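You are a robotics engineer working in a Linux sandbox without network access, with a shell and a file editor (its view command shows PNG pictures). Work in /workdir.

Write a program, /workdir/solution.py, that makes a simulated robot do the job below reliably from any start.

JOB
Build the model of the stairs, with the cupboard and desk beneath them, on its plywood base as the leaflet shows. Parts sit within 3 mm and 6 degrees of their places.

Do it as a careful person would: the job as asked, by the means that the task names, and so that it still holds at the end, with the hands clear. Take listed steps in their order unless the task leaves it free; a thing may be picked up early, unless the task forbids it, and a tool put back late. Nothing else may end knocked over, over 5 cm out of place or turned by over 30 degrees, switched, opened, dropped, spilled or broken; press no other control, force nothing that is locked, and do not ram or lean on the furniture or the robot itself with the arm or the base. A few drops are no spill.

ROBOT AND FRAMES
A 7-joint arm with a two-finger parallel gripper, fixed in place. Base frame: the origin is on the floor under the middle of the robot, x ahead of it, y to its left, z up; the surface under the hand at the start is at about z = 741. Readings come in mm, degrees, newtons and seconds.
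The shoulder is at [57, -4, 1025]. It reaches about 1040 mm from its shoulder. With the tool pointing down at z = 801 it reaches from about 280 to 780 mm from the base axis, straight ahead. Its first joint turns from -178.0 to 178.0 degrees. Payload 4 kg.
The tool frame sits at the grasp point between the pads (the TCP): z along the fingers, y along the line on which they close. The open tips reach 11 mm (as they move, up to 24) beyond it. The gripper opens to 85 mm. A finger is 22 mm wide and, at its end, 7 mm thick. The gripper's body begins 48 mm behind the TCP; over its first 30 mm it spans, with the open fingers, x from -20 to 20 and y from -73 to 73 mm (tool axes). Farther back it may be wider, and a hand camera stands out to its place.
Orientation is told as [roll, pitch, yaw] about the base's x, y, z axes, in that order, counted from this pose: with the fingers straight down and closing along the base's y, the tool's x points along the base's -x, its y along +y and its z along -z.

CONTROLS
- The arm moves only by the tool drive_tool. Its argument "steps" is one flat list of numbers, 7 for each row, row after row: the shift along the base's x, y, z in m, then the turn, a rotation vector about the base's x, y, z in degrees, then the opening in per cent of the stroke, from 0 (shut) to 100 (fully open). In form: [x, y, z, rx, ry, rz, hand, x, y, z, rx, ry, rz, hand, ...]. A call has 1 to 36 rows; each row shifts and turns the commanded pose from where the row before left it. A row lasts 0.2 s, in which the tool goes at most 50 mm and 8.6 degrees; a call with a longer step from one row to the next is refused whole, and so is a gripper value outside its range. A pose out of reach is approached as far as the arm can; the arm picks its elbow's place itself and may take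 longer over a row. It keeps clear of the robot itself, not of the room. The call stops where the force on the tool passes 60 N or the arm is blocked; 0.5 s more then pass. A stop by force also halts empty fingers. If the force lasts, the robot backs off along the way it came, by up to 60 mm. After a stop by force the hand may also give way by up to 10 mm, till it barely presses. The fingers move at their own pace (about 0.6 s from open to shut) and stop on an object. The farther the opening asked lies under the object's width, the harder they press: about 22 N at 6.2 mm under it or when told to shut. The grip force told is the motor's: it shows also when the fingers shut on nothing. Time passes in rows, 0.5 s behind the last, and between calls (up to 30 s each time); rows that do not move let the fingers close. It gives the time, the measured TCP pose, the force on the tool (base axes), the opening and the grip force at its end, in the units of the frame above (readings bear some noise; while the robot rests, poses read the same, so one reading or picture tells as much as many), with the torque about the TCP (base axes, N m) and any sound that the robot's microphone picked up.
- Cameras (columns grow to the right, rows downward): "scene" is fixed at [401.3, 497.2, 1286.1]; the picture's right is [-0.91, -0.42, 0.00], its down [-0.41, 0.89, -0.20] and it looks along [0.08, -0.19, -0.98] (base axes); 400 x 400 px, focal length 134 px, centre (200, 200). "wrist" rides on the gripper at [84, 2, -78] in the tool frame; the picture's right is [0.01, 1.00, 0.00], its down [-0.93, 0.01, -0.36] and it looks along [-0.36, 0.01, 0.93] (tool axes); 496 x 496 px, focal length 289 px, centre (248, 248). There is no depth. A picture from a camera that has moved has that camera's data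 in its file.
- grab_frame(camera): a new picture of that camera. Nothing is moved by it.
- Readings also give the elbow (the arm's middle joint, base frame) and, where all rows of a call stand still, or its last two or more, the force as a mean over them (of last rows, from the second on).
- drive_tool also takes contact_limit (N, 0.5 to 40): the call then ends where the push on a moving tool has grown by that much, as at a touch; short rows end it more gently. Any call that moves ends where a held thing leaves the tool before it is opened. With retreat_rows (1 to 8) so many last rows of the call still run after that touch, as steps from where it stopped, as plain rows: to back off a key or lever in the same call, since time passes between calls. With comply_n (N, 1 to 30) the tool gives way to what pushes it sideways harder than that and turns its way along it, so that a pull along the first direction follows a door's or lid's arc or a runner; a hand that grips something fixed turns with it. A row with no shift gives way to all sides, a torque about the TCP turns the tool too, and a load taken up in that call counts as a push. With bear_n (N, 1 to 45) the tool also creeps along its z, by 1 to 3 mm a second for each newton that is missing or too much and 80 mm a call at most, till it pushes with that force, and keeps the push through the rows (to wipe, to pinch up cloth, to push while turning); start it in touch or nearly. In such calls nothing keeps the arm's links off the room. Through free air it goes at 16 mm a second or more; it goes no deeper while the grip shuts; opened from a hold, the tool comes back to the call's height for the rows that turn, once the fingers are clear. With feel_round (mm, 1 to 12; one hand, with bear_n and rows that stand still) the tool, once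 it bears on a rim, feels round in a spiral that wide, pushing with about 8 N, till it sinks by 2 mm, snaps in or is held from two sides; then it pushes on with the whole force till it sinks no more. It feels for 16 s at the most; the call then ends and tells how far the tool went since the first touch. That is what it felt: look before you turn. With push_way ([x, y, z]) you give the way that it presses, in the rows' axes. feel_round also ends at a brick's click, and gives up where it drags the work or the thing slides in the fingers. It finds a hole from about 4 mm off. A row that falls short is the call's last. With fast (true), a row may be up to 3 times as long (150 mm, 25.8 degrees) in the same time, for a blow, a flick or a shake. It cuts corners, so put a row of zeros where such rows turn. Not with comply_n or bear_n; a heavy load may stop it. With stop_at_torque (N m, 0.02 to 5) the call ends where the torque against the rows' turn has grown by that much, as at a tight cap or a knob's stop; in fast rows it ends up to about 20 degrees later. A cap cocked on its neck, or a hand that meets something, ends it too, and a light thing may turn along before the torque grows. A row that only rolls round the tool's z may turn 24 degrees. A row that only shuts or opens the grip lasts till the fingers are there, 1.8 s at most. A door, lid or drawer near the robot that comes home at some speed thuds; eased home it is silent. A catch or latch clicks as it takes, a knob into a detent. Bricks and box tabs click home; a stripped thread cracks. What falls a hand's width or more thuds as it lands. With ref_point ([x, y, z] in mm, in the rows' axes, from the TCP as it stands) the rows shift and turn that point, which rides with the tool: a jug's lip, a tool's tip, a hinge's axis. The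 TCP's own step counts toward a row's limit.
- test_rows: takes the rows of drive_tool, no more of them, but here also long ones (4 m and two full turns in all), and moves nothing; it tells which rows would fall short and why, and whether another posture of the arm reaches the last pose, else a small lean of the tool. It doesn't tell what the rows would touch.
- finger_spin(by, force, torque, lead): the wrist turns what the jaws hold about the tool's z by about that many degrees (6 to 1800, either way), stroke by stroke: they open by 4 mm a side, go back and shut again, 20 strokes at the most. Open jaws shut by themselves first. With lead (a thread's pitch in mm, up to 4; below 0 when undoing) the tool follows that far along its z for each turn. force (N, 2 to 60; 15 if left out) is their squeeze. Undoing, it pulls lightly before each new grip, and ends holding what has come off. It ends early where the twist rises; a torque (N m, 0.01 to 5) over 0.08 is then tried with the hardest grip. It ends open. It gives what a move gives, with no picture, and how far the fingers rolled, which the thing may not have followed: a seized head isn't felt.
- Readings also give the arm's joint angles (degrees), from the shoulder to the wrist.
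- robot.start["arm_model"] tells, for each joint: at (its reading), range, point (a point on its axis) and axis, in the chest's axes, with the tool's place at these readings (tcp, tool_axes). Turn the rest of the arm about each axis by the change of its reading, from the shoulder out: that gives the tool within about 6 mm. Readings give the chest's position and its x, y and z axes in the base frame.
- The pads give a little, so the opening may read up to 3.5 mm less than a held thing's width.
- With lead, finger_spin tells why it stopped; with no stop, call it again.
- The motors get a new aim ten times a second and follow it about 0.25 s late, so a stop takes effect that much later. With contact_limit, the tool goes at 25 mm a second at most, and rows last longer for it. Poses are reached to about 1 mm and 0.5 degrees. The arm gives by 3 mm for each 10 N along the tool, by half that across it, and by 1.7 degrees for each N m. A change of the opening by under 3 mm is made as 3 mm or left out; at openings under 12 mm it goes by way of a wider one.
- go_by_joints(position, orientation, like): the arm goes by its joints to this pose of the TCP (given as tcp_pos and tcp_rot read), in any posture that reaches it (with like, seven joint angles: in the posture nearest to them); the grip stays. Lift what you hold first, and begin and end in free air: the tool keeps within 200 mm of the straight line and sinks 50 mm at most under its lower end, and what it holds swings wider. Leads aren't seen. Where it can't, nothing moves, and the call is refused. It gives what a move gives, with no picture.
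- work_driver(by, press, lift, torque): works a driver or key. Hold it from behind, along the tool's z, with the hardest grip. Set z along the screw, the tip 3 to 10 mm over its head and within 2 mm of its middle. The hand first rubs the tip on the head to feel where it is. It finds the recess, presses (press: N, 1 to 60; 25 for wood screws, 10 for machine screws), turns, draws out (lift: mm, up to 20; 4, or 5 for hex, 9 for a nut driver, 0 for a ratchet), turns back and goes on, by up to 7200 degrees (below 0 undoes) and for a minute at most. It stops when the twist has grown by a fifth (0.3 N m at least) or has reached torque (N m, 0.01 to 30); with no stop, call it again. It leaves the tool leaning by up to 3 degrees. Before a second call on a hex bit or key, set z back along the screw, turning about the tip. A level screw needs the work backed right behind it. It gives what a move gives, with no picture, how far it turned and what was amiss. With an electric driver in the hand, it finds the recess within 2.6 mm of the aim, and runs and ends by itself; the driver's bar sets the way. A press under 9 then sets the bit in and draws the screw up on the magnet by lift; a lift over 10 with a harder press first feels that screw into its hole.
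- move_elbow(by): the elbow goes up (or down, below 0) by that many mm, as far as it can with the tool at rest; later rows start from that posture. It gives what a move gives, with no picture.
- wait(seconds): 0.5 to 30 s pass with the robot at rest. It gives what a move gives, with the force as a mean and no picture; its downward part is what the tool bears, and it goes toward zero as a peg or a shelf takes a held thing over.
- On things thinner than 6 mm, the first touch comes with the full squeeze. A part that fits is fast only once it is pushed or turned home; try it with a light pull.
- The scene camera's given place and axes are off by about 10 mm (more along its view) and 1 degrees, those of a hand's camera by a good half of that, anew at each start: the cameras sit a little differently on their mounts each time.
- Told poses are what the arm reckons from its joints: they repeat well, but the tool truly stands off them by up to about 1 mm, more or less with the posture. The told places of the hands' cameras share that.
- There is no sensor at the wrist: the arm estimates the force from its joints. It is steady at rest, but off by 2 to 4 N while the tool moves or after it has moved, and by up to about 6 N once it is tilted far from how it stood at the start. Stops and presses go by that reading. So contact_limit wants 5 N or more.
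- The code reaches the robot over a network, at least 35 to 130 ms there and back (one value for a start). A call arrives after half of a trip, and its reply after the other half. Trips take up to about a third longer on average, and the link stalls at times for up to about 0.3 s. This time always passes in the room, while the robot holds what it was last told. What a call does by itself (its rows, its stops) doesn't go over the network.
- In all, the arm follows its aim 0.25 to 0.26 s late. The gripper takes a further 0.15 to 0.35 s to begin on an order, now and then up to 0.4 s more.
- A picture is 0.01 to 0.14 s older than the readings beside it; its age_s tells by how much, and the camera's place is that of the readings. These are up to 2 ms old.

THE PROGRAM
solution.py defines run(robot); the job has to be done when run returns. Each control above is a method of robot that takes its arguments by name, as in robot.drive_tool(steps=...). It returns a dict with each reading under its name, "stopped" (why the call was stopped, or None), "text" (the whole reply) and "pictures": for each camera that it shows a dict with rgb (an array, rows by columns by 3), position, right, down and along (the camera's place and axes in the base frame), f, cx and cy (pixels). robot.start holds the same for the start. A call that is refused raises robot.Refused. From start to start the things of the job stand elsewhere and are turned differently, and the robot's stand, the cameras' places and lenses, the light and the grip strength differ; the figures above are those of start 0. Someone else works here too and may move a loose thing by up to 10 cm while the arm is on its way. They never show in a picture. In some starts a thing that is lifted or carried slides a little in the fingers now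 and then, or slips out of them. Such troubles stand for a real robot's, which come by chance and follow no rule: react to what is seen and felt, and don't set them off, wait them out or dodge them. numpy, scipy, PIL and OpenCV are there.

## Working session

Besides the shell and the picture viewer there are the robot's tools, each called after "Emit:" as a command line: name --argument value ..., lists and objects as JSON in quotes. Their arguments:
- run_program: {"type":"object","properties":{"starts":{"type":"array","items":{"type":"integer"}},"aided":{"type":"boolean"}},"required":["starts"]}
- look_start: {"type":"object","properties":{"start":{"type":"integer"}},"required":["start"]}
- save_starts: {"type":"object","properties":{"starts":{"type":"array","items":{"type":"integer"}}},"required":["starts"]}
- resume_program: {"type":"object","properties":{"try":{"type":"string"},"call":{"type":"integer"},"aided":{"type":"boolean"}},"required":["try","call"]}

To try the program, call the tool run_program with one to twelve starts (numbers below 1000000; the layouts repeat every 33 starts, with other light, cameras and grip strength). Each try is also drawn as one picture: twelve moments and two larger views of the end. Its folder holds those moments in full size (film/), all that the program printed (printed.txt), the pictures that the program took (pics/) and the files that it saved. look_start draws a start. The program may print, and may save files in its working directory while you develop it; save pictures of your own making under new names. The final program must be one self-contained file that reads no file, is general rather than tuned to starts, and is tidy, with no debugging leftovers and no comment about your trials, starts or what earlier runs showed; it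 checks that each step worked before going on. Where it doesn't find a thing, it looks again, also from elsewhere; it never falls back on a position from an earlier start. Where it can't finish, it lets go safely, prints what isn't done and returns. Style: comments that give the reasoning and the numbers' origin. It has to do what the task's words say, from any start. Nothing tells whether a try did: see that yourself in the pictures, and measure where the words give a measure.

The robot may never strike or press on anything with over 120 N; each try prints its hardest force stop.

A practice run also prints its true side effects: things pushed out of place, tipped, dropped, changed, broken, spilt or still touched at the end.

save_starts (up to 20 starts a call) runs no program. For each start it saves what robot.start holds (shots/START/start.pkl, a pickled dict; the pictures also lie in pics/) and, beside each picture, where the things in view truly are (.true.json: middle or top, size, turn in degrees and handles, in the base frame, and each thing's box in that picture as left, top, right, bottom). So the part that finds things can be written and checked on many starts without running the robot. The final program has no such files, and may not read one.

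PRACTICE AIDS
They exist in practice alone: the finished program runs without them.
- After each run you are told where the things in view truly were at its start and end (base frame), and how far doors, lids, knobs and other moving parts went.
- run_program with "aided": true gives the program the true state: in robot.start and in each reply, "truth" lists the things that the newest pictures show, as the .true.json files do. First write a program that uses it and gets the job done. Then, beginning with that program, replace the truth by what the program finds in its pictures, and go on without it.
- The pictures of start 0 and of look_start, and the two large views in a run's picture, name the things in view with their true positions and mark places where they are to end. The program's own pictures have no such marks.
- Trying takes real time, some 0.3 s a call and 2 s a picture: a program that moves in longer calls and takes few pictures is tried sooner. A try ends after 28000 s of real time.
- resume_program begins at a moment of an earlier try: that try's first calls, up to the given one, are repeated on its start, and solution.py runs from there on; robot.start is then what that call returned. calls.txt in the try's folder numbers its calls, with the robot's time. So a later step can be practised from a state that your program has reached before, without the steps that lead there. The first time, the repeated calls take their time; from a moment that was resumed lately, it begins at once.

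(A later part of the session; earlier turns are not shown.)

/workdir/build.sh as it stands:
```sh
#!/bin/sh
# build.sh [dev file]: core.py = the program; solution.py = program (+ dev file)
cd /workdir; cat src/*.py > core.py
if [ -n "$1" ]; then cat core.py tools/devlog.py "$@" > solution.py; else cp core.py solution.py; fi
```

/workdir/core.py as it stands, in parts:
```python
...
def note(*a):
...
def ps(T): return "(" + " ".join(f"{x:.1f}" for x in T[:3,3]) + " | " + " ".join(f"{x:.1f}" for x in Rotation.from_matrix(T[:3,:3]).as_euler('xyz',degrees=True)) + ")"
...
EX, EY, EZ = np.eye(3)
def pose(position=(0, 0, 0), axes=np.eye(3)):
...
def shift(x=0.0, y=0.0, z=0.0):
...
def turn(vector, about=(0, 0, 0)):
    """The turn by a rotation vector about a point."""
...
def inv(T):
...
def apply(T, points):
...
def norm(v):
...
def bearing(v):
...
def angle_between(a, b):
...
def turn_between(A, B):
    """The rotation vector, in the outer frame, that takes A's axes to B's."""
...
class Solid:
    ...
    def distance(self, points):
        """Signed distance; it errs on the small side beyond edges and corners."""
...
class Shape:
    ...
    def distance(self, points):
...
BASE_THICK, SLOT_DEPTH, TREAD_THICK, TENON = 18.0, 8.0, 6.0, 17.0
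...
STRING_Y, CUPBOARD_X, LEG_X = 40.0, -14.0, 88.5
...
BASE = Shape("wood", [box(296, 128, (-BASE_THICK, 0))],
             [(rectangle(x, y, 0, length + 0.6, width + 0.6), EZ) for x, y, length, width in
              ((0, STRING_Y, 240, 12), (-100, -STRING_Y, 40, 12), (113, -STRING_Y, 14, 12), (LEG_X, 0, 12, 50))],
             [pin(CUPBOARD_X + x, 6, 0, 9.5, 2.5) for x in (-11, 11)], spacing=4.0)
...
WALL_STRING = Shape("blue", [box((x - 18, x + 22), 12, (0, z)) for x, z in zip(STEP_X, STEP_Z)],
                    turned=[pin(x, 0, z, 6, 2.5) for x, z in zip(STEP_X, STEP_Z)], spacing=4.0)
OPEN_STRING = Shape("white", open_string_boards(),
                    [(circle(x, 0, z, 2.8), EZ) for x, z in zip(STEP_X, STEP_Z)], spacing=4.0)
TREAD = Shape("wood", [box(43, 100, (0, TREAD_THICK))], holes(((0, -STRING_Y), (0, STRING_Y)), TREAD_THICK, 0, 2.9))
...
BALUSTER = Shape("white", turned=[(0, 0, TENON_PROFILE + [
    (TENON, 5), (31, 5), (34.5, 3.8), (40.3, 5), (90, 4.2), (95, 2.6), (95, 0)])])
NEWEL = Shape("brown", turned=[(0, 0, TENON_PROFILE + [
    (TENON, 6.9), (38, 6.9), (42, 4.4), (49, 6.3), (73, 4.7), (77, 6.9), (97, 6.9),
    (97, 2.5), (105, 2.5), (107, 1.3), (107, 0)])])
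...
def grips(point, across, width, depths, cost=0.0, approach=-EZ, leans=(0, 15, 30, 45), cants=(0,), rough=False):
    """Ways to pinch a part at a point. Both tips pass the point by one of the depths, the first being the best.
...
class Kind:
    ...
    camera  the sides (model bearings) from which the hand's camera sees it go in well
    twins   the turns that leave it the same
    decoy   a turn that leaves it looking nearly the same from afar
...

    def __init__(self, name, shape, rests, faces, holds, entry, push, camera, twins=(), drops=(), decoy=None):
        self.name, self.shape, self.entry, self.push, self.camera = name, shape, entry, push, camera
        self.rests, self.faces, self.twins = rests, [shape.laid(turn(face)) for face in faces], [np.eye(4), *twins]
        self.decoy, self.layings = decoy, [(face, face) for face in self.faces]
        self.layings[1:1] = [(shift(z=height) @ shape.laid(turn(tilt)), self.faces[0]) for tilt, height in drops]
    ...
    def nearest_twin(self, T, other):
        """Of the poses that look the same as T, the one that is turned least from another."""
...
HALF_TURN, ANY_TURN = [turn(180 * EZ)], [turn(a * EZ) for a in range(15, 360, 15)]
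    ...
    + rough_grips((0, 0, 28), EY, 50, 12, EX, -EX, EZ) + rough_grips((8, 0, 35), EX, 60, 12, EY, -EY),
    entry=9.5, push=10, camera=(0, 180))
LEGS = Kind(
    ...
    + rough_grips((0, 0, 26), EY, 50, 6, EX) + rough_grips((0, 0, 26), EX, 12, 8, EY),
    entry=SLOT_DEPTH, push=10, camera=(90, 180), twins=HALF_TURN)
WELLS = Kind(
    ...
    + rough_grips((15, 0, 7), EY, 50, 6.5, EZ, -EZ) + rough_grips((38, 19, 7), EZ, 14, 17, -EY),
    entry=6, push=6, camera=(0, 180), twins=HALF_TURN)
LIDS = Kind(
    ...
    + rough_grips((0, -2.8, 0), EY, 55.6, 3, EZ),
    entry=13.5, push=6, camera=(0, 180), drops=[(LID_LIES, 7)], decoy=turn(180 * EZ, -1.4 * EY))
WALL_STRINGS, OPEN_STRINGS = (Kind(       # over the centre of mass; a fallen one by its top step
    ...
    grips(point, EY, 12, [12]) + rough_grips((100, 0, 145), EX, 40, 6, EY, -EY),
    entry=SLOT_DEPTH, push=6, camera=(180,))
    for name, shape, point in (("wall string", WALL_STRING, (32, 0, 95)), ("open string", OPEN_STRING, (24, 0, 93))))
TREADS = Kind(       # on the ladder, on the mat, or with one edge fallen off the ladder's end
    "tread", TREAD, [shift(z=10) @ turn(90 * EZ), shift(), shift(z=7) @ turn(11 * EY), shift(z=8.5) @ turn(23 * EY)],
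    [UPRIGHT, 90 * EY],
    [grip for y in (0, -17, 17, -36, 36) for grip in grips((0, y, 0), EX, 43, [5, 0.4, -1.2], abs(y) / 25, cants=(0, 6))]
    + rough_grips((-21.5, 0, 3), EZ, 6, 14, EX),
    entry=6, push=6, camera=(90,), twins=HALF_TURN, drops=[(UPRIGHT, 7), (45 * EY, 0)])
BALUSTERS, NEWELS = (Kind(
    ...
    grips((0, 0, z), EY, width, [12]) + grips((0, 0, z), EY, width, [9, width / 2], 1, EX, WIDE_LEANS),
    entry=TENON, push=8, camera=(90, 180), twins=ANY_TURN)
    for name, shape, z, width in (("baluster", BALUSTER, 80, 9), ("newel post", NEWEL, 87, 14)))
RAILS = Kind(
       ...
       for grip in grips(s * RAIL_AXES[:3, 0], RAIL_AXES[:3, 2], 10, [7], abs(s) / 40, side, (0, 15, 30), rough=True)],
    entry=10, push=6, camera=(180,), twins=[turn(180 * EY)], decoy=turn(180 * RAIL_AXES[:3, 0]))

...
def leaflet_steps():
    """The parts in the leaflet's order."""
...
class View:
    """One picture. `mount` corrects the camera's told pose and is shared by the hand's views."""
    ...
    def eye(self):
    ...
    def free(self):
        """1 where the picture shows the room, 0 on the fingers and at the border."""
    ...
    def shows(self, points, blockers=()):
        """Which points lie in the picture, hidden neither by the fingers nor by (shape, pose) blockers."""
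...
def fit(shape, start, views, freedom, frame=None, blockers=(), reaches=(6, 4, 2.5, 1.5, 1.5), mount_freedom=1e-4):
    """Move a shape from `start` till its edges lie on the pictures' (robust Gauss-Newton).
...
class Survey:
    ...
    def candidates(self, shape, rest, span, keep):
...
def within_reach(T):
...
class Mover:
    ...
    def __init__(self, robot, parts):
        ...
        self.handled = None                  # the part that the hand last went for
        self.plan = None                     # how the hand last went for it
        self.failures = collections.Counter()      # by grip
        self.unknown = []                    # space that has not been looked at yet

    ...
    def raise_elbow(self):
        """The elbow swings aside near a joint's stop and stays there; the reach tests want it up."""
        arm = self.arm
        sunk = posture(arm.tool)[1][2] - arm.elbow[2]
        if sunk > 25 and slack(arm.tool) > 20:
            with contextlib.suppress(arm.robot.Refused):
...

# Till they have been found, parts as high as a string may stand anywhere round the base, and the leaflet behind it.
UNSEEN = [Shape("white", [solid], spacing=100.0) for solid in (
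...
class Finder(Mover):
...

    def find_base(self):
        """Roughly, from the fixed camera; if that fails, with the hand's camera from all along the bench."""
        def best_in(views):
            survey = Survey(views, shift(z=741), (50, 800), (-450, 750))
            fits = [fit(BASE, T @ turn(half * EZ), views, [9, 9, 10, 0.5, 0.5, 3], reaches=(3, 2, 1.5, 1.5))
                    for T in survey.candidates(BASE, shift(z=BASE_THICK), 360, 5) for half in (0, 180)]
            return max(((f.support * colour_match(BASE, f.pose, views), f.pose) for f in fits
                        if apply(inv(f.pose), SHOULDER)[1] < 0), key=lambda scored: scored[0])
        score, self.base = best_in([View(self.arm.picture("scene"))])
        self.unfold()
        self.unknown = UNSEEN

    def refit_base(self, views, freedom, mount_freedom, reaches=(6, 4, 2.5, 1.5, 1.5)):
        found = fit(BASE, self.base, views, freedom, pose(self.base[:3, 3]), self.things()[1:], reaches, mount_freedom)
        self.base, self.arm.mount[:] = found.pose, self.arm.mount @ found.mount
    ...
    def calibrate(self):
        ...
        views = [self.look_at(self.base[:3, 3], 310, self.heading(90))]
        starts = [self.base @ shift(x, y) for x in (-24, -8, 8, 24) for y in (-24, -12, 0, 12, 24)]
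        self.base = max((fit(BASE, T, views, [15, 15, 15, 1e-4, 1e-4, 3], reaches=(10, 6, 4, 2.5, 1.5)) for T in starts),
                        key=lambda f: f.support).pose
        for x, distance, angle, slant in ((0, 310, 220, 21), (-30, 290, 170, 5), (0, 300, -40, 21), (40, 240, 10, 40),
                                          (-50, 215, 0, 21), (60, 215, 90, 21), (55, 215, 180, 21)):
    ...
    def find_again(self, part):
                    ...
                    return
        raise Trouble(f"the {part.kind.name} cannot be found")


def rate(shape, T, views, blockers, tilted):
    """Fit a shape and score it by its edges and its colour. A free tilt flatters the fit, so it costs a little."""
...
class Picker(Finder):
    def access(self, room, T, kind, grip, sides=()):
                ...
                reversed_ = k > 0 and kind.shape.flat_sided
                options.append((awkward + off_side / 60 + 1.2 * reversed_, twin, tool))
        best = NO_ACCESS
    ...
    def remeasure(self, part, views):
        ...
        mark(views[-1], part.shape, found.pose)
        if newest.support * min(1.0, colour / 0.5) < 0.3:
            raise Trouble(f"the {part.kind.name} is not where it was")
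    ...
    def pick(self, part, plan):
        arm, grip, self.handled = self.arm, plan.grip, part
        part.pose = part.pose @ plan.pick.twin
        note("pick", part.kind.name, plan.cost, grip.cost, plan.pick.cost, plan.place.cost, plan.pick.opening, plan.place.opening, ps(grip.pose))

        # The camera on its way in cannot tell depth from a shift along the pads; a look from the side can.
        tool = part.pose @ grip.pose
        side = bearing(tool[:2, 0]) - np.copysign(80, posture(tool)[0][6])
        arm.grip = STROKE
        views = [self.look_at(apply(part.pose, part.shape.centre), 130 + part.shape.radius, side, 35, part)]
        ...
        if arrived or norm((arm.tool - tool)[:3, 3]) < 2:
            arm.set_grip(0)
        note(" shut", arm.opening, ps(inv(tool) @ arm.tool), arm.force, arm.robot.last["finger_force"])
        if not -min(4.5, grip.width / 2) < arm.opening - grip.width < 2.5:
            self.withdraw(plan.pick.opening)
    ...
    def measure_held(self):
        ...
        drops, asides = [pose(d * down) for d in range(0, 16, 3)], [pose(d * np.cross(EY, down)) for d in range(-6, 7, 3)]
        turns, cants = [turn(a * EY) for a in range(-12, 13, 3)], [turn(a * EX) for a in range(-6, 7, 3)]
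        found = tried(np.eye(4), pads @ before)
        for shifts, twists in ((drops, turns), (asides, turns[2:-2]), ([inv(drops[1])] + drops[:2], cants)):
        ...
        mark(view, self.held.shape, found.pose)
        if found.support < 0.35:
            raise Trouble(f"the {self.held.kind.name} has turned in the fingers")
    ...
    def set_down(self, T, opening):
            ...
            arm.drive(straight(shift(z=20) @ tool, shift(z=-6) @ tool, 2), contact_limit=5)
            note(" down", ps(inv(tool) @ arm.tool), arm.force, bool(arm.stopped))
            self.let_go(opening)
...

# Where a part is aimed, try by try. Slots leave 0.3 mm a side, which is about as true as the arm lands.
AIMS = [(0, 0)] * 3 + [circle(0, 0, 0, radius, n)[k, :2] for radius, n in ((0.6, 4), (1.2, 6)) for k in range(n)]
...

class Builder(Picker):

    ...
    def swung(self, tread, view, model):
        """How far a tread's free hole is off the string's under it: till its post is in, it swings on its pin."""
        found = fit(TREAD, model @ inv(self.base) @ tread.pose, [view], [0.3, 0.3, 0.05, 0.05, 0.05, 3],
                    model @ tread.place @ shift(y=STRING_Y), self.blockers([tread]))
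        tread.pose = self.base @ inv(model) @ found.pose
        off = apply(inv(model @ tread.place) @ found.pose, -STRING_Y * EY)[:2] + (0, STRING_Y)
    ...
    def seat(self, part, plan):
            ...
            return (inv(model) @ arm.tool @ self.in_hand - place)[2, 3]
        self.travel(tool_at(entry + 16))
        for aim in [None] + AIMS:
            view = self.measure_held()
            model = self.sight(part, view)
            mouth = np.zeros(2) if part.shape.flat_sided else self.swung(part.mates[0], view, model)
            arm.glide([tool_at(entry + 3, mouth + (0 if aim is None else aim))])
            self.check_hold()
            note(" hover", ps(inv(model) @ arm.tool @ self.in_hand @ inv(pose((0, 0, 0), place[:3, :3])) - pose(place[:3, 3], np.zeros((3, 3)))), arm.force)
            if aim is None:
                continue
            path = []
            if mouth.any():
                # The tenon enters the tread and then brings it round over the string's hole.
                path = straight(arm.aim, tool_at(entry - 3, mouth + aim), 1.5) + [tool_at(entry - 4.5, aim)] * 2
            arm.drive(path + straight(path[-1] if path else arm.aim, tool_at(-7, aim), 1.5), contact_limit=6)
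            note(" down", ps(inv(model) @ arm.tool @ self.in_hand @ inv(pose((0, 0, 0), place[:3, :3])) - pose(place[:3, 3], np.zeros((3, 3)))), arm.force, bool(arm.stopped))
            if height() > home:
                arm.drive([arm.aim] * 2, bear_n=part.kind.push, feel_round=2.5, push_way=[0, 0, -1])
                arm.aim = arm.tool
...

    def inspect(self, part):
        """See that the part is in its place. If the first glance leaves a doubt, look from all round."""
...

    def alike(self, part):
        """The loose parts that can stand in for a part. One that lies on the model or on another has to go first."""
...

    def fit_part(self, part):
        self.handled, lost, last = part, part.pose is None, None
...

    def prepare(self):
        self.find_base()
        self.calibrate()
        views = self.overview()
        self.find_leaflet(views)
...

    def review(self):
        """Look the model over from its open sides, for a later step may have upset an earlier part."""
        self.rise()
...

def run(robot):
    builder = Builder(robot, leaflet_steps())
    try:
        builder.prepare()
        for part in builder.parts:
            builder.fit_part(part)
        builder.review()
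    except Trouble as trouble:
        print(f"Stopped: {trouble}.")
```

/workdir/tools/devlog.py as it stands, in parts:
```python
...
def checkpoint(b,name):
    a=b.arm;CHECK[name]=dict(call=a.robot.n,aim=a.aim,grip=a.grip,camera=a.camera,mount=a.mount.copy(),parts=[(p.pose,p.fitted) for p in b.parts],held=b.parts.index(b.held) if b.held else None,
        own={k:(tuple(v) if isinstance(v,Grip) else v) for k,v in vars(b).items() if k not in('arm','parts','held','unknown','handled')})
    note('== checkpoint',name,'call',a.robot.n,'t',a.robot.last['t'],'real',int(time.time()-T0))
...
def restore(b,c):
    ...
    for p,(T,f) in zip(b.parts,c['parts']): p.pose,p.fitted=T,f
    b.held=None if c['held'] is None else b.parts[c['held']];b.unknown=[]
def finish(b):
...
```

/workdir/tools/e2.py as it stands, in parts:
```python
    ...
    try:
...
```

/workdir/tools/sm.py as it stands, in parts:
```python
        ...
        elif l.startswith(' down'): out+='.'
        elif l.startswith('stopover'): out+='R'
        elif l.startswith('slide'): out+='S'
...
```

```bash
cd /workdir/tools; python3 - <<'E'
from ed import sub
sub('60',
('''        if not detours:''','''    def travel('''),
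'''
        # Far out, the hand cannot rise much before it has come in. Grow ways from both ends till they meet.
        ways, line, random = ([[start]], [[goal]]), [start] + swing(start, goal, 40), np.random.default_rng(0)
        for _ in range(500 if detours else 0):
            near = line[int(np.clip(random.uniform(-0.6, 1.6), 0, 1) * (len(line) - 1))]
            C = within_reach(shift(*random.normal(0, 60, 2), abs(random.normal(0, 130))) @ near)
            if free(C, C, 12):
                for tree in ways:
                    nearest = sorted(tree, key=lambda way: norm((way[-1] - C)[:3, 3]) + 60 * len(way))[:4]
                    tree += itertools.islice((way + [C] for way in nearest if leaves(way[-1], C)), 1)
                if all(tree[-1][-1] is C for tree in ways):
                    return ways[0][-1] + ways[1][-1][-2::-1]
        return None

''','def rises(','def leaves(','if rises(start, A) and rises(goal, B)','if leaves(start, A) and leaves(goal, B)')
E
cd ..; ./build.sh tools/e2.py; cd tools; python3 t15.py
```

```text
2.456514640735399 (0.0 0.0 13.9 | 180.0 0.0 180.0)
0.4561789035797119 ['(307.6 -21.5 32.7 | 179.8 -33.0 177.2)', '(355.1 -32.2 78.4 | 179.8 -33.0 177.2)', '(152.7 4.9 324.5 | -177.4 -26.3 177.1)', '(138.7 19.3 300.9 | -176.1 -19.4 177.6)', '(-2.0 -40.0 217.9 | 180.0 0.0 180.0)']
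8.709315089480032 (43.0 0.0 30.8 | 180.0 0.0 90.0)
0.3734004497528076 ['(-370.4 -23.2 36.6 | -180.0 0.0 -123.2)', '(-347.5 -14.4 115.8 | -180.0 -0.0 -161.8)', '(-361.8 -63.2 211.2 | 180.0 -0.0 -130.9)', '(-303.3 -12.4 193.6 | -180.0 0.0 -123.2)', '(-195.9 16.4 254.4 | -180.0 -0.0 175.0)', '(41.4 59.9 215.9 | -180.0 0.0 90.0)', '(96.2 0.0 92.8 | 180.0 0.0 90.0)']
```

```bash
cd /workdir/tools; cat > t16.py <<'E'
from dev import *
for k in range(20):
    S=pickle.load(open(f'/workdir/shots/{k}/start.pkl','rb'));views=[View(S['pictures']['scene'])]
    survey = Survey(views, shift(z=741), (50, 800), (-450, 750))
    fits = [fit(BASE, T @ turn(half * EZ), views, [9, 9, 10, 0.5, 0.5, 3], reaches=(3, 2, 1.5, 1.5)) for T in survey.candidates(BASE, shift(z=BASE_THICK), 360, 5) for half in (0, 180)]
    r=sorted(((f.support * colour_match(BASE, f.pose, views), f.pose) for f in fits if apply(inv(f.pose), SHOULDER)[1] < 0),key=lambda s:-s[0])
    print(k,np.round([s for s,_ in r[:3]],2),ps(r[0][1]))
E
python3 t16.py
```

```text
0 [0.57 0.36 0.34] (482.6 248.4 762.3 | -0.0 -0.1 -77.4)
1 [0.75 0.72 0.49] (526.6 -116.8 756.7 | -0.1 -0.2 -93.1)
2 [0.88 0.56 0.46] (300.6 537.5 752.0 | -0.0 0.2 -36.4)
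3 [0.85 0.48 0.47] (414.0 427.8 763.4 | -0.0 0.0 -49.1)
4 [0.72 0.46 0.42] (582.8 67.7 769.4 | 0.4 -0.3 -87.0)
5 [0.82 0.46 0.44] (363.5 427.5 753.4 | -0.0 0.5 -37.6)
6 [0.77 0.5  0.39] (487.7 458.6 755.0 | 0.0 0.1 -42.7)
7 [0.84 0.5  0.49] (286.5 496.0 758.0 | -0.3 0.0 -43.4)
8 [0.72 0.51 0.2 ] (600.9 191.5 756.3 | 0.3 0.4 -77.4)
9 [0.82 0.66 0.48] (446.3 428.5 780.4 | 0.1 -0.2 -44.7)
10 [0.84 0.48 0.46] (533.3 347.3 769.3 | 0.0 -0.2 -58.0)
11 [0.86 0.5  0.47] (479.1 336.9 752.8 | -0.2 0.3 -56.5)
12 [0.71 0.68 0.42] (511.6 90.0 756.8 | 0.1 -0.1 -90.8)
13 [0.69 0.58 0.46] (530.9 71.8 766.9 | 0.3 -0.2 -84.6)
14 [0.88 0.52 0.49] (385.3 444.8 751.8 | -0.1 0.1 -41.5)
15 [0.8  0.55 0.51] (431.8 462.6 764.4 | -0.0 0.2 -39.4)
16 [0.79 0.49 0.45] (386.9 398.4 763.2 | -0.1 0.0 -51.9)
17 [0.88 0.49 0.4 ] (474.2 466.5 772.3 | -0.1 -0.1 -43.9)
18 [0.8  0.56 0.46] (248.3 496.0 775.1 | -0.2 0.1 -41.4)
19 [0.54 0.31 0.31] (514.6 456.1 770.8 | -0.0 0.1 -46.1)
```

```bash
cd /workdir/tools; python3 - <<'E'
from ed import sub
sub('70',
('''    def find_base(self):''','''    def refit_base('''),
'''    def find_base(self):
        """With the hand's camera, from high above. The fixed camera tells where to look first."""
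        guesses = [base_in(View(self.arm.picture("scene")))[1]]
        guesses += [turn(azimuth * EZ) @ shift(580, 0, BENCH_Z) @ turn(-90 * EZ) for azimuth in range(80, -60, -25)]
        self.unfold()
        for self.base in guesses:
            spot = self.base[:3, 3]
            score, self.base = base_in(self.look_at(spot, 420, bearing(spot - SHOULDER), 5))
            note("base", score, ps(self.base))
            if score > 0.55:
                return
        raise Trouble("the plywood base cannot be found")

''',
('''        starts = [self.base @ shift(x, y)''','''        for x, distance, angle, slant'''),
'''        self.refit_base(views, [8, 8, 8, 1e-4, 1e-4, 2], 1e-4, (10, 6, 4, 2.5, 1.5))
''',
'''        arm = self.arm
        self.base = pose(self.base[:3, 3]) @ turn(self.heading(0) * EZ)
''','''        arm = self.arm
''',
'''def rate(shape''',
'''def base_in(view):
    """The score and the pose of the best match for the whole base in one picture. Its open side faces the robot."""
    survey = Survey([view], shift(z=BENCH_Z), (0, 850), (-600, 800))
    starts = [T @ turn(half * EZ) for T in survey.candidates(BASE, shift(z=BASE_THICK), 360, 5) for half in (0, 180)]
    fits = [fit(BASE, T @ shift(x, 0, z), [view], [9, 9, 10, 1e-4, 1e-4, 3], reaches=(4, 3, 2, 1.5, 1.5))
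            for T in starts if apply(inv(T), SHOULDER)[1] < 0 for x in (-8, 0, 8) for z in (-15, 0, 15)]
    return max(((f.support * colour_match(BASE, f.pose, [view]) * view.shows(apply(f.pose, BASE.skin)).mean(), f.pose)
                for f in fits), key=lambda scored: scored[0])


def rate(shape''',
'''# Till they have been found''','''BENCH_Z = 741.0        # as told, give or take a centimetre

# Till they have been found''')
sub('90','''        self.find_base()
''','''        self.find_base()
        self.unknown = UNSEEN
''')
E
cd ..; ./build.sh tools/e2.py; cd tools; cat > t16.py <<'E'
from dev import *
for k in (0,1,12,13,19):
    S=pickle.load(open(f'/workdir/shots/{k}/start.pkl','rb'));t=time.time();s,T=base_in(View(S['pictures']['scene']));print(k,round(s,2),ps(T),time.time()-t)
for r in ('010_start0','011_start1','013_start9','011_start5'):
    D,V=load(r);out=[]
    for v in V[:1]+V[8:18]:
        s,T=base_in(v);out.append(f"{s:.2f}/{norm((T-D['base'])[:3,3]):.0f}")
    print(r,*out)
E
python3 t16.py
```

```text
0 0.57 (482.6 248.2 762.0 | -0.0 -0.0 -77.4) 4.05120325088501
1 0.75 (527.0 -117.9 755.5 | -0.0 -0.0 -93.0) 4.057738542556763
12 0.71 (519.5 79.1 745.6 | 0.0 -0.0 -90.7) 3.9510858058929443
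13 0.69 (527.5 76.0 770.7 | 0.0 0.0 -84.4) 3.9134747982025146
19 0.54 (514.7 456.1 770.6 | -0.0 0.0 -46.1) 3.897209405899048
010_start0 0.75/0 0.65/0 0.40/1 0.09/579 0.03/259 0.39/2 0.76/1 0.49/1 0.07/299 0.10/304 0.46/1
011_start1 0.90/0 0.95/0 0.45/1 0.16/616 0.14/618 0.38/0 0.82/0 0.33/17 0.15/231 0.13/261 0.60/1
013_start9 0.85/0 0.92/1 0.58/1 0.10/359 0.06/203 0.42/1 0.72/1 0.49/1 0.10/259 0.09/255 0.67/1
011_start5 0.88/0 0.95/0 0.60/1 0.06/315 0.07/324 0.33/0 0.74/0 0.40/1 0.13/285 0.12/294 0.68/1
```

```bash
cd /workdir; cat > tools/st2.py <<'E'
import glob,re,collections,sys,numpy as np
S=collections.defaultdict(lambda:collections.defaultdict(list))
for f in sum([glob.glob(f'/workdir/runs/{a}*/notes.txt') for a in sys.argv[1:]],[]):
    k=None
    for l in open(f):
        w=l.split()
        if l.startswith('pick'): k=re.match(r'pick ([a-z ]*) ',l)[1]
        if l.startswith(' remeasure'): S[k]['re'].append(float(w[3])*min(1,float(w[5])/.5))
        if l.startswith(' held'): S[k]['held'].append(float(w[2]))
        if l.startswith('INSPECT'): S[k]['insp'].append(float(re.search(r' (-?\d\.\d\d) ',l)[1]))
for k,d in S.items(): print(k.ljust(12),*[f"{n} {np.sort(v)[:4].round(2)} {np.median(v):.2f}" for n,v in d.items()])
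E
python3 tools/st2.py 010 011 013
```

```text
cupboard     re [0.5  0.63 0.64 0.71] 0.81 held [0.59 0.6  0.6  0.61] 0.73 insp [0.59 0.69 0.7  0.7 ] 0.75
desk leg     re [0.65 0.65 0.66 0.67] 0.77 held [0.5  0.5  0.51 0.51] 0.57 insp [0.61 0.62 0.64 0.64] 0.66
desk well    re [0.   0.01 0.36 0.65] 0.90 held [0.75 0.75 0.76 0.77] 0.85 insp [0.77 0.79 0.8  0.8 ] 0.81
desk lid     re [0.02 0.56 0.6  0.62] 0.86 held [0.39 0.41 0.42 0.42] 0.65 insp [0.47 0.63 0.64 0.65] 0.71
wall string  re [0.6  0.6  0.66 0.66] 0.69 held [0.47 0.48 0.48 0.5 ] 0.61 insp [0.54 0.55 0.56 0.59] 0.61
open string  re [0.77 0.78 0.79 0.8 ] 0.86 held [0.76 0.77 0.79 0.8 ] 0.87 insp [0.8  0.81 0.83 0.85] 0.86
tread        re [0.21 0.72 0.77 0.78] 0.92 held [0.72 0.72 0.72 0.74] 0.85 insp [0.71 0.74 0.75 0.76] 0.83
baluster     re [0.65 0.67 0.69 0.7 ] 0.75 held [0.55 0.57 0.57 0.58] 0.70 insp [0.68 0.69 0.7  0.7 ] 0.74
newel post   re [0.52 0.53 0.54 0.56] 0.66 held [0.48 0.53 0.53 0.53] 0.61 insp [0.51 0.53 0.56 0.56] 0.59
handrail     re [0.01 0.25 0.26 0.31] 0.68 held [0.65 0.68 0.69 0.7 ] 0.77 insp [0.67 0.72 0.74 0.82] 0.73
```

```bash
cd /workdir/tools; python3 - <<'E'
from ed import sub
import re
sub('25',
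'''    twins   the turns''','''    clear   the share of its outline that pictures show as clear edges when it is where it is thought to be
    twins   the turns''',
'entry, push, camera, twins=(), drops=(), decoy=None):','entry, push, camera, clear, twins=(), drops=(), decoy=None):',
'        self.decoy, self.layings = decoy,','        self.clear, self.decoy, self.layings = clear, decoy,',
'entry=9.5, push=10, camera=(0, 180)','entry=9.5, push=10, camera=(0, 180), clear=0.73',
'push=10, camera=(90, 180)','push=10, camera=(90, 180), clear=0.6',
'entry=6, push=6, camera=(0, 180)','entry=6, push=6, camera=(0, 180), clear=0.83',
'entry=13.5, push=6, camera=(0, 180)','entry=13.5, push=6, camera=(0, 180), clear=0.73',
'''camera=(180,))
    for name, shape, point in (("wall string", WALL_STRING, (32, 0, 95)), ("open string", OPEN_STRING, (24, 0, 93))))''',
'''camera=(180,), clear=clear) for name, shape, point, clear in (
        ("wall string", WALL_STRING, (32, 0, 95), 0.62), ("open string", OPEN_STRING, (24, 0, 93), 0.85)))''',
'camera=(90,),','camera=(90,), clear=0.85,',
'''camera=(90, 180), twins=ANY_TURN)
    for name, shape, z, width in (("baluster", BALUSTER, 80, 9), ("newel post", NEWEL, 87, 14)))''',
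'''camera=(90, 180), clear=clear, twins=ANY_TURN)
    for name, shape, z, width, clear in (("baluster", BALUSTER, 80, 9, 0.72), ("newel post", NEWEL, 87, 14, 0.6)))''',
'entry=10, push=6, camera=(180,),','entry=10, push=6, camera=(180,), clear=0.7,')
sub('60',
'''        self.plan = None                     # how the hand last went for it
        self.failures = collections.Counter()      # by grip
''','''        self.tries = collections.Counter()   # how often each grip has been tried on the part in work
''')
sub('80',
'min(1.0, colour / 0.5) < 0.3:','min(1.0, colour / 0.5) < 0.55 * part.kind.clear:',
'''                options.append((awkward + off_side / 60 + 1.2 * reversed_, twin, tool))''',
'''                options.append((awkward + off_side / 60 + 1.2 * reversed_ + self.tries[id(grip)] ** 2 / 4, twin, tool))''',
'''        part.pose = part.pose @ plan.pick.twin
''','''        part.pose = part.pose @ plan.pick.twin
''',
'''        tool = part.pose @ grip.pose
        arrived =''','''        tool = part.pose @ grip.pose
        self.tries[id(grip)] += 1
        arrived =''',
'arm.set_grip(0)','arm.set_grip(grip.squeeze)',
'''        if not -min(4.5, grip.width / 2) < arm.opening - grip.width < 2.5:''','''        if not max(grip.width - 4.5, grip.squeeze + 1.5) < arm.opening < grip.width + 2.5:''',
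'for a in range(-6, 7, 3)]\n        found =','for a in range(-12, 13, 3)]\n        found =',
'if found.support < 0.35:','if found.support < 0.6 * self.held.kind.clear:')
sub('90',
(('# Where a part is aimed','class Builder')),
'''def is_small(part, off):
    """Whether an offset from a part's place lies well inside the job's 3 mm and 6 degrees."""
    if part.kind is TREADS:         # till its post is in, it can swing on its pin as far as the next riser lets it
        off = turn(-np.clip(bearing(off[:2, 0]), -8, 8) * EZ, STRING_Y * EY) @ off
    angle = norm(turn_between(np.eye(4), off)) if part.shape.flat_sided else angle_between(off[:3, 2], EZ)
    return norm(apply(off, part.shape.centre) - part.shape.centre) < 2.5 and angle < 4


''',
('''        found = fit(TREAD, model @''','''        tread.pose = self.base'''),
'''        T, pin_, blockers = model @ inv(self.base) @ tread.pose, model @ tread.place @ shift(y=STRING_Y), self.blockers([tread])
        fits = [(fit(TREAD, turn(angle * EZ, pin_[:3, 3]) @ T, [view], [0.3, 0.3, 0.05, 0.05, 0.05, 3], pin_, blockers), angle)
                for angle in range(-9, 10, 3)]
        found, _ = max(fits, key=lambda tried: tried[0].support - abs(tried[1]) / 100)
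''',
('''        self.travel(tool_at(entry + 16))''','''            note(" down"'''),
'''        self.travel(tool_at(entry + 16))
        for attempt in range(4):
            view = self.measure_held()
            model = self.sight(part, view)
            mouth = np.zeros(2) if part.shape.flat_sided else self.swung(part.mates[0], view, model)
            arm.glide([tool_at(entry + 3, mouth)])
            self.check_hold()
            note(" hover", ps(inv(model) @ arm.tool @ self.in_hand @ inv(pose((0, 0, 0), place[:3, :3])) - pose(place[:3, 3], np.zeros((3, 3)))), arm.force)
            if attempt == 0:          # the first look is from too high up to go by
                continue
            path = []
            if mouth.any():
                # The tenon enters the tread and then brings it round over the string's hole.
                path = straight(arm.aim, tool_at(entry - 3, mouth), 1.5)
                path += straight(path[-1], tool_at(entry - 4.5), 2) + [tool_at(entry - 4.5)]
            arm.drive(path + straight(path[-1] if path else arm.aim, tool_at(-7), 1.5), contact_limit=6)
''',
'''            if height() > home:
''','''            if height() > home:       # slots leave 0.3 mm a side, which is about as true as the arm lands
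''',
('''    def inspect(self, part):''','''    def alike('''),
'''    def judge(self, part, T):
        """Take it that a part is at pose T. It counts as fitted if that is its place and its mates are in."""
        goal = self.base @ part.place
        T = part.kind.nearest_twin(T, goal)
        part.fitted = is_small(part, inv(goal) @ T) and all(mate.fitted for mate in part.mates)
        part.pose = goal if part.fitted and part.kind is not TREADS else T
        return part.fitted

    def inspect(self, part):
        """See that the part is in its place. If the first glance leaves a doubt, look from all round."""
        view = self.arm.view()
        model, blockers = self.sight(part, view), self.blockers([part])
        found = fit(part.shape, model @ part.place, [view], [1, 1, 1, 1, 1, 2], blockers=blockers)
        mark(view, part.shape, found.pose)
        note("INSPECT", part.kind.name, found.support, ps(inv(model @ part.place) @ found.pose), against(view, part, model @ part.place))
        if found.support < 0.8 * part.kind.clear or not self.judge(part, self.base @ inv(model) @ found.pose):
            self.rise()
            views = self.look_round(apply(model @ part.place, part.shape.centre), 150 + part.shape.radius)
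            score, T = polish(part.shape, model @ part.place, views, blockers)
            for view in views: mark(view, part.shape, T)
            note("SECOND", views[0].id, score, ps(inv(model @ part.place) @ T))
            if score < 0.65 * part.kind.clear or not self.judge(part, T):
                raise Trouble(f"the {part.kind.name} does not sit in its place")

    def review(self):
        """Look the model over, for a fall or a hard try may have upset a part that was in its place."""
        self.rise()
        views = self.look_model_over()
        for part in [p for p in self.parts if p.fitted]:
            blockers, least = self.blockers([part]), 0.65 * part.kind.clear
            found = fit(part.shape, part.pose, views, [1, 1, 1, 1, 1, 2], blockers=blockers)
            off = inv(self.base @ part.place) @ found.pose
            note("REVIEW", part.kind.name, found.support, int(found.count), ps(off), views[0].id)
            for view in views: mark(view, part.shape, found.pose)
            # Much is hidden by now, so a part has to be seen plainly to be off, or to be gone.
            if found.count > 80 and (found.support < least or not is_small(part, off)):
                score, T = polish(part.shape, part.pose, views, blockers)
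                note(" doubt", score, ps(inv(self.base @ part.place) @ T))
                if score > least:
                    self.judge(part, T)
                elif found.support < least / 2:
                    self.find_again(part)
                    self.judge(part, part.pose)

''',
('''    def fit_part(self, part):''','''    def prepare('''),
'''    def strays(self, part):
        """Loose parts of other kinds that lie on the model and have to come off it first, the highest first."""
        def place(p):
            return apply(inv(self.base) @ p.pose, p.shape.centre)
        loose = [p for p in self.parts if p.kind is not part.kind and not p.fitted and p.pose is not None]
        return sorted((p for p in loose if (abs(place(p)) < BASE.high)[:2].all()), key=lambda p: -place(p)[2])

    def work_on(self, part):
        """Fit a part, or do the next thing that has to be done before it can be taken."""
        if not self.alike(part):
            self.find_again(part)
        if any(self.regrip(stray) for stray in self.strays(part)):
            return
        plan = self.choose(part)
        if plan:
            self.pick(part, plan)
            self.seat(part, plan)
            self.inspect(part)
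        else:
            self.bring_within_reach(part)

    def recover(self):
        """After trouble: put back what is held, find the part that was in work, and see to the model."""
        at_model = BASE.distance(apply(inv(self.base), self.arm.tool[None, :3, 3]) * (1, 1, 0))[0] < 100
        if self.held is not None:
            self.set_down(*self.taken)
        if self.handled is not None:
            self.find_again(self.handled)
            self.judge(self.handled, self.handled.pose)
        if at_model:
            self.review()

    def build(self):
        """Work on the first part that is not in its place, till a last look finds them all in."""
        turns, trouble = collections.Counter(), None
        for part in iter(lambda: next((p for p in self.parts if not p.fitted), None), None):
            turns[part] += 1
            if turns[part] == 1:
                self.handled = None
                self.tries.clear()
                checkpoint(self, str(self.parts.index(part)))
            elif turns[part] > 16:
                raise Stuck(f"the {part.kind.name} could not be fitted")
            try:
                if trouble is None or isinstance(trouble, Replan):
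                    self.work_on(part)
                else:
                    self.recover()
                trouble = None
                if all(p.fitted for p in self.parts):
                    checkpoint(self, "19")
                    self.review()
            except Trouble as error:
                note("TROUBLE", error)
                checkpoint(self, f"{self.parts.index(part)}t{turns[part]}")
                print(f"Trouble: {error}.")
                trouble = error
                turns[part] += 4 * isinstance(error, Stuck)      # a fresh look may help, but not many

    def stand_clear(self):
        """Let go of whatever is still held, where it cannot fall, and take the hand away from the work."""
        arm = self.arm
        if self.held is not None:
            with contextlib.suppress(Trouble):
                self.set_down(*self.taken)
        if self.held is not None:
            arm.drive(straight(arm.aim, shift(z=self.top[2, 3] - arm.aim[2, 3]) @ arm.aim, 4), contact_limit=6)
            self.let_go(self.taken[1])
        self.rise()
        arm.glide([arm.aim])

''',
('''    def review(self):
        """Look the model over from its open sides''',None),
'''
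def run(robot):
    builder = Builder(robot, leaflet_steps())
    try:
        builder.prepare()
        builder.build()
    except (Trouble, robot.Refused) as error:
        print(f"Stopped: {error}.")
    finally:
        builder.stand_clear()
    missing = [part.kind.name for part in builder.parts if not part.fitted]
    print(f"Not done; still to be fitted: {', '.join(missing)}." if missing else "All 19 parts are seen in their places.")
''')
sub('70','raise Trouble(f"the {part.kind.name} cannot be found")','raise Stuck(f"the {part.kind.name} cannot be found")')
E
cat >> ../src/05_dev.py <<'E'
def checkpoint(*a): pass
E
cat > e2.py <<'E'
_prepare=Builder.prepare;_run=run;_B=Builder
def run(robot):
    global Builder
    b=begin(robot);Builder=lambda *a:b
    if RESUME: b.prepare=lambda:None
    try: _run(b.arm.robot)
    except Exception: note(traceback.format_exc());print(traceback.format_exc()[-300:])
    checkpoint(b,'end');finish(b)
E
sed -i "s/'held','unknown','handled')/'held','unknown','handled','tries')/" devlog.py
sed -i "s/b.unknown=\[\]$/b.unknown=[];b.tries=collections.Counter();b.handled=None/" dev.py
cd ..; ./build.sh tools/e2.py; cd tools; python3 t11.py 013_start8 013_start10 010_start0
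```

```text
013_start8 0:1.5 1:1.0 2:2.9 3:R4.7 4:2.2 5:1.9 6:1.7 7:3.5 8:3.0 9:3.0 10:4.0 11:4.0 12:1.0 13:1.0 14:1.0 15:1.0 16:1.3 17:1.0 18:R2.9
013_start10 0:2.9 1:2.4 2:1.8 3:R4.7 4:1.7 5:1.3 6:2.7 7:3.4 8:3.0 9:3.8 10:3.4 11:6.9 12:1.0 13:1.0 14:1.0 15:1.0 16:1.2 17:1.0 18:R2.9
010_start0 0:4.3 1:3.7 2:1.7 3:2.7 4:1.3 5:1.3 6:2.7 7:3.6 8:3.1 9:4.2 10:3.8 11:3.8 12:1.1 13:1.1 14:1.2 15:1.3 16:1.2 17:1.2 18:R2.2/workdir/core.py:1823: UserWarning: Gimbal lock detected. Setting third angle to zero since it is not possible to uniquely determine all angles.
  if move(part):
```

```bash
cd /workdir/tools; python3 - <<'E'
from ed import sub
sub('90','''        if self.handled is not None:
            self.find_again(self.handled)
            self.judge(self.handled, self.handled.pose)
''','''        lost = part if self.handled is None or self.handled.fitted else self.handled
        self.find_again(lost)
        self.judge(lost, lost.pose)
''','def recover(self):','def recover(self, part):','self.recover()','self.recover(part)','''                self.handled = None
                self.tries.clear()''','''                self.tries.clear()''')
sub('05','def ps(T): return','import warnings; warnings.simplefilter("ignore")\ndef ps(T): return')
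E
cd ..; ./build.sh tools/e2.py; cd tools; python3 - <<'E'
from dev import *
for r in ('013_start8','013_start10'):
    b,D,V=offline(r,'3');p=b.parts[3];print(ps(inv(b.top)@p.pose))
    h,f=b.holds(p,p.pose),b.final_holds(p)
    print([(round(g.cost,1),g.squeeze>0,round(float(h(k).cost),1),round(float(f(k).cost),1)) for k,g in enumerate(p.kind.grips) if min(h(k).cost,f(k).cost)<99 and g.cost<4])
E
```

```text
(-453.3 -149.4 7.4 | -11.5 -0.2 134.7)
[(np.float64(0.0), False, inf, 1.0), (np.float64(0.0), False, inf, 1.0), (np.float64(0.8), False, inf, 1.1), (np.float64(0.8), False, inf, 1.3), (np.float64(0.8), False, inf, 1.3), (np.float64(0.8), False, inf, 1.1), (np.float64(1.5), False, inf, 1.3), (np.float64(1.5), False, inf, 1.6), (np.float64(1.5), False, inf, 1.6), (np.float64(1.5), False, inf, 1.3), (np.float64(1.7), False, inf, 1.0), (np.float64(1.7), False, inf, 1.0), (np.float64(1.7), False, inf, 1.0), (np.float64(1.7), False, inf, 1.0), (np.float64(2.0), True, 1.9, inf), (np.float64(2.0), True, 0.7, inf), (np.float64(2.2), False, inf, 1.6), (np.float64(2.2), False, inf, 2.0), (np.float64(2.2), False, inf, 2.0), (np.float64(2.2), False, inf, 1.6), (np.float64(2.4), False, inf, 1.1), (np.float64(2.4), False, inf, 1.3), (np.float64(2.4), False, inf, 1.3), (np.float64(2.4), False, inf, 1.1), (np.float64(2.4), False, inf, 1.1), (np.float64(2.4), False, inf, 1.3), (np.float64(2.4), False, inf, 1.3), (np.float64(2.4), False, inf, 1.1), (np.float64(2.8), True, 1.5, inf), (np.float64(2.8), True, 0.9, inf), (np.float64(3.2), False, inf, 1.3), (np.float64(3.2), False, inf, 1.7), (np.float64(3.2), False, inf, 1.6), (np.float64(3.2), False, inf, 1.3), (np.float64(3.2), False, inf, 1.3), (np.float64(3.2), False, inf, 1.6), (np.float64(3.2), False, inf, 1.6), (np.float64(3.2),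 False, inf, 1.3), (np.float64(3.5), True, 2.2, inf), (np.float64(3.5), True, 2.1, inf), (np.float64(3.7), True, 1.8, inf), (np.float64(3.7), True, 0.7, inf), (np.float64(3.7), True, 2.0, inf), (np.float64(3.7), True, 1.0, inf), (np.float64(3.9), False, inf, 1.6), (np.float64(3.9), False, inf, 2.0), (np.float64(3.9), False, inf, 2.0), (np.float64(3.9), False, inf, 1.6), (np.float64(3.9), False, inf, 2.0), (np.float64(3.9), False, inf, 2.0), (np.float64(3.9), False, inf, 1.6)]
(-338.3 -207.7 16.9 | -1.1 5.4 -107.1)
[(np.float64(0.0), False, inf, 1.0), (np.float64(0.0), False, inf, 1.0), (np.float64(0.8), False, inf, 1.1), (np.float64(0.8), False, inf, 1.3), (np.float64(0.8), False, inf, 1.3), (np.float64(0.8), False, inf, 1.1), (np.float64(1.5), False, inf, 1.3), (np.float64(1.5), False, inf, 1.6), (np.float64(1.5), False, inf, 1.6), (np.float64(1.5), False, inf, 1.3), (np.float64(1.7), False, inf, 1.0), (np.float64(1.7), False, inf, 1.0), (np.float64(1.7), False, inf, 1.0), (np.float64(1.7), False, inf, 1.0), (np.float64(2.0), True, 1.1, inf), (np.float64(2.2), False, inf, 1.6), (np.float64(2.2), False, inf, 2.0), (np.float64(2.2), False, inf, 2.0), (np.float64(2.2), False, inf, 1.6), (np.float64(2.4), False, inf, 1.1), (np.float64(2.4), False, inf, 1.3), (np.float64(2.4), False, inf, 1.3), (np.float64(2.4), False, inf, 1.1), (np.float64(2.4), False, inf, 1.1), (np.float64(2.4), False, inf, 1.3), (np.float64(2.4), False, inf, 1.3), (np.float64(2.4), False, inf, 1.1), (np.float64(2.8), True, 1.1, inf), (np.float64(2.8), True, 1.2, inf), (np.float64(2.8), True, 1.1, inf), (np.float64(3.2), False, inf, 1.3), (np.float64(3.2), False, inf, 1.7), (np.float64(3.2), False, inf, 1.6), (np.float64(3.2), False, inf, 1.3), (np.float64(3.2), False, inf, 1.3), (np.float64(3.2), False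, inf, 1.6), (np.float64(3.2), False, inf, 1.6), (np.float64(3.2), False, inf, 1.3), (np.float64(3.5), True, 1.5, inf), (np.float64(3.5), True, 1.2, inf), (np.float64(3.7), True, 1.0, inf), (np.float64(3.7), True, 0.8, inf), (np.float64(3.7), True, 0.9, inf), (np.float64(3.9), False, inf, 1.6), (np.float64(3.9), False, inf, 2.0), (np.float64(3.9), False, inf, 2.0), (np.float64(3.9), False, inf, 1.6), (np.float64(3.9), False, inf, 2.0), (np.float64(3.9), False, inf, 2.0), (np.float64(3.9), False, inf, 1.6)]
```

```bash
cd /workdir/tools; python3 - <<'E'
from ed import sub
sub('25','grips((x, -1.5, 0), EY, 53, [0.7]','grips((x, -1.5, 0), EY, 53.6, [0.7]')
E
cd ..; ./build.sh tools/e2.py; cd tools; python3 t11.py 013_start8 013_start10; sed -i "s/elif l.startswith('stopover'): out+='R'/elif l.startswith('stopover'): out+='R'\n        elif l.startswith('SECOND'): out+='2'\n        elif l.startswith(' doubt'): out+='?'\n        elif l.startswith(' felt'): out+='f'/" sm.py
```

```text
013_start8 0:1.5 1:1.0 2:2.9 3:3.5 4:2.2 5:1.9 6:1.7 7:3.5 8:3.0 9:3.0 10:4.0 11:4.0 12:1.0 13:1.0 14:1.0 15:1.0 16:1.3 17:1.0 18:R2.9
013_start10 0:2.9 1:2.4 2:1.8 3:3.9 4:1.7 5:1.3 6:2.7 7:3.4 8:3.0 9:3.8 10:3.4 11:6.9 12:1.0 13:1.0 14:1.0 15:1.0 16:1.2 17:1.0 18:R2.9
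```

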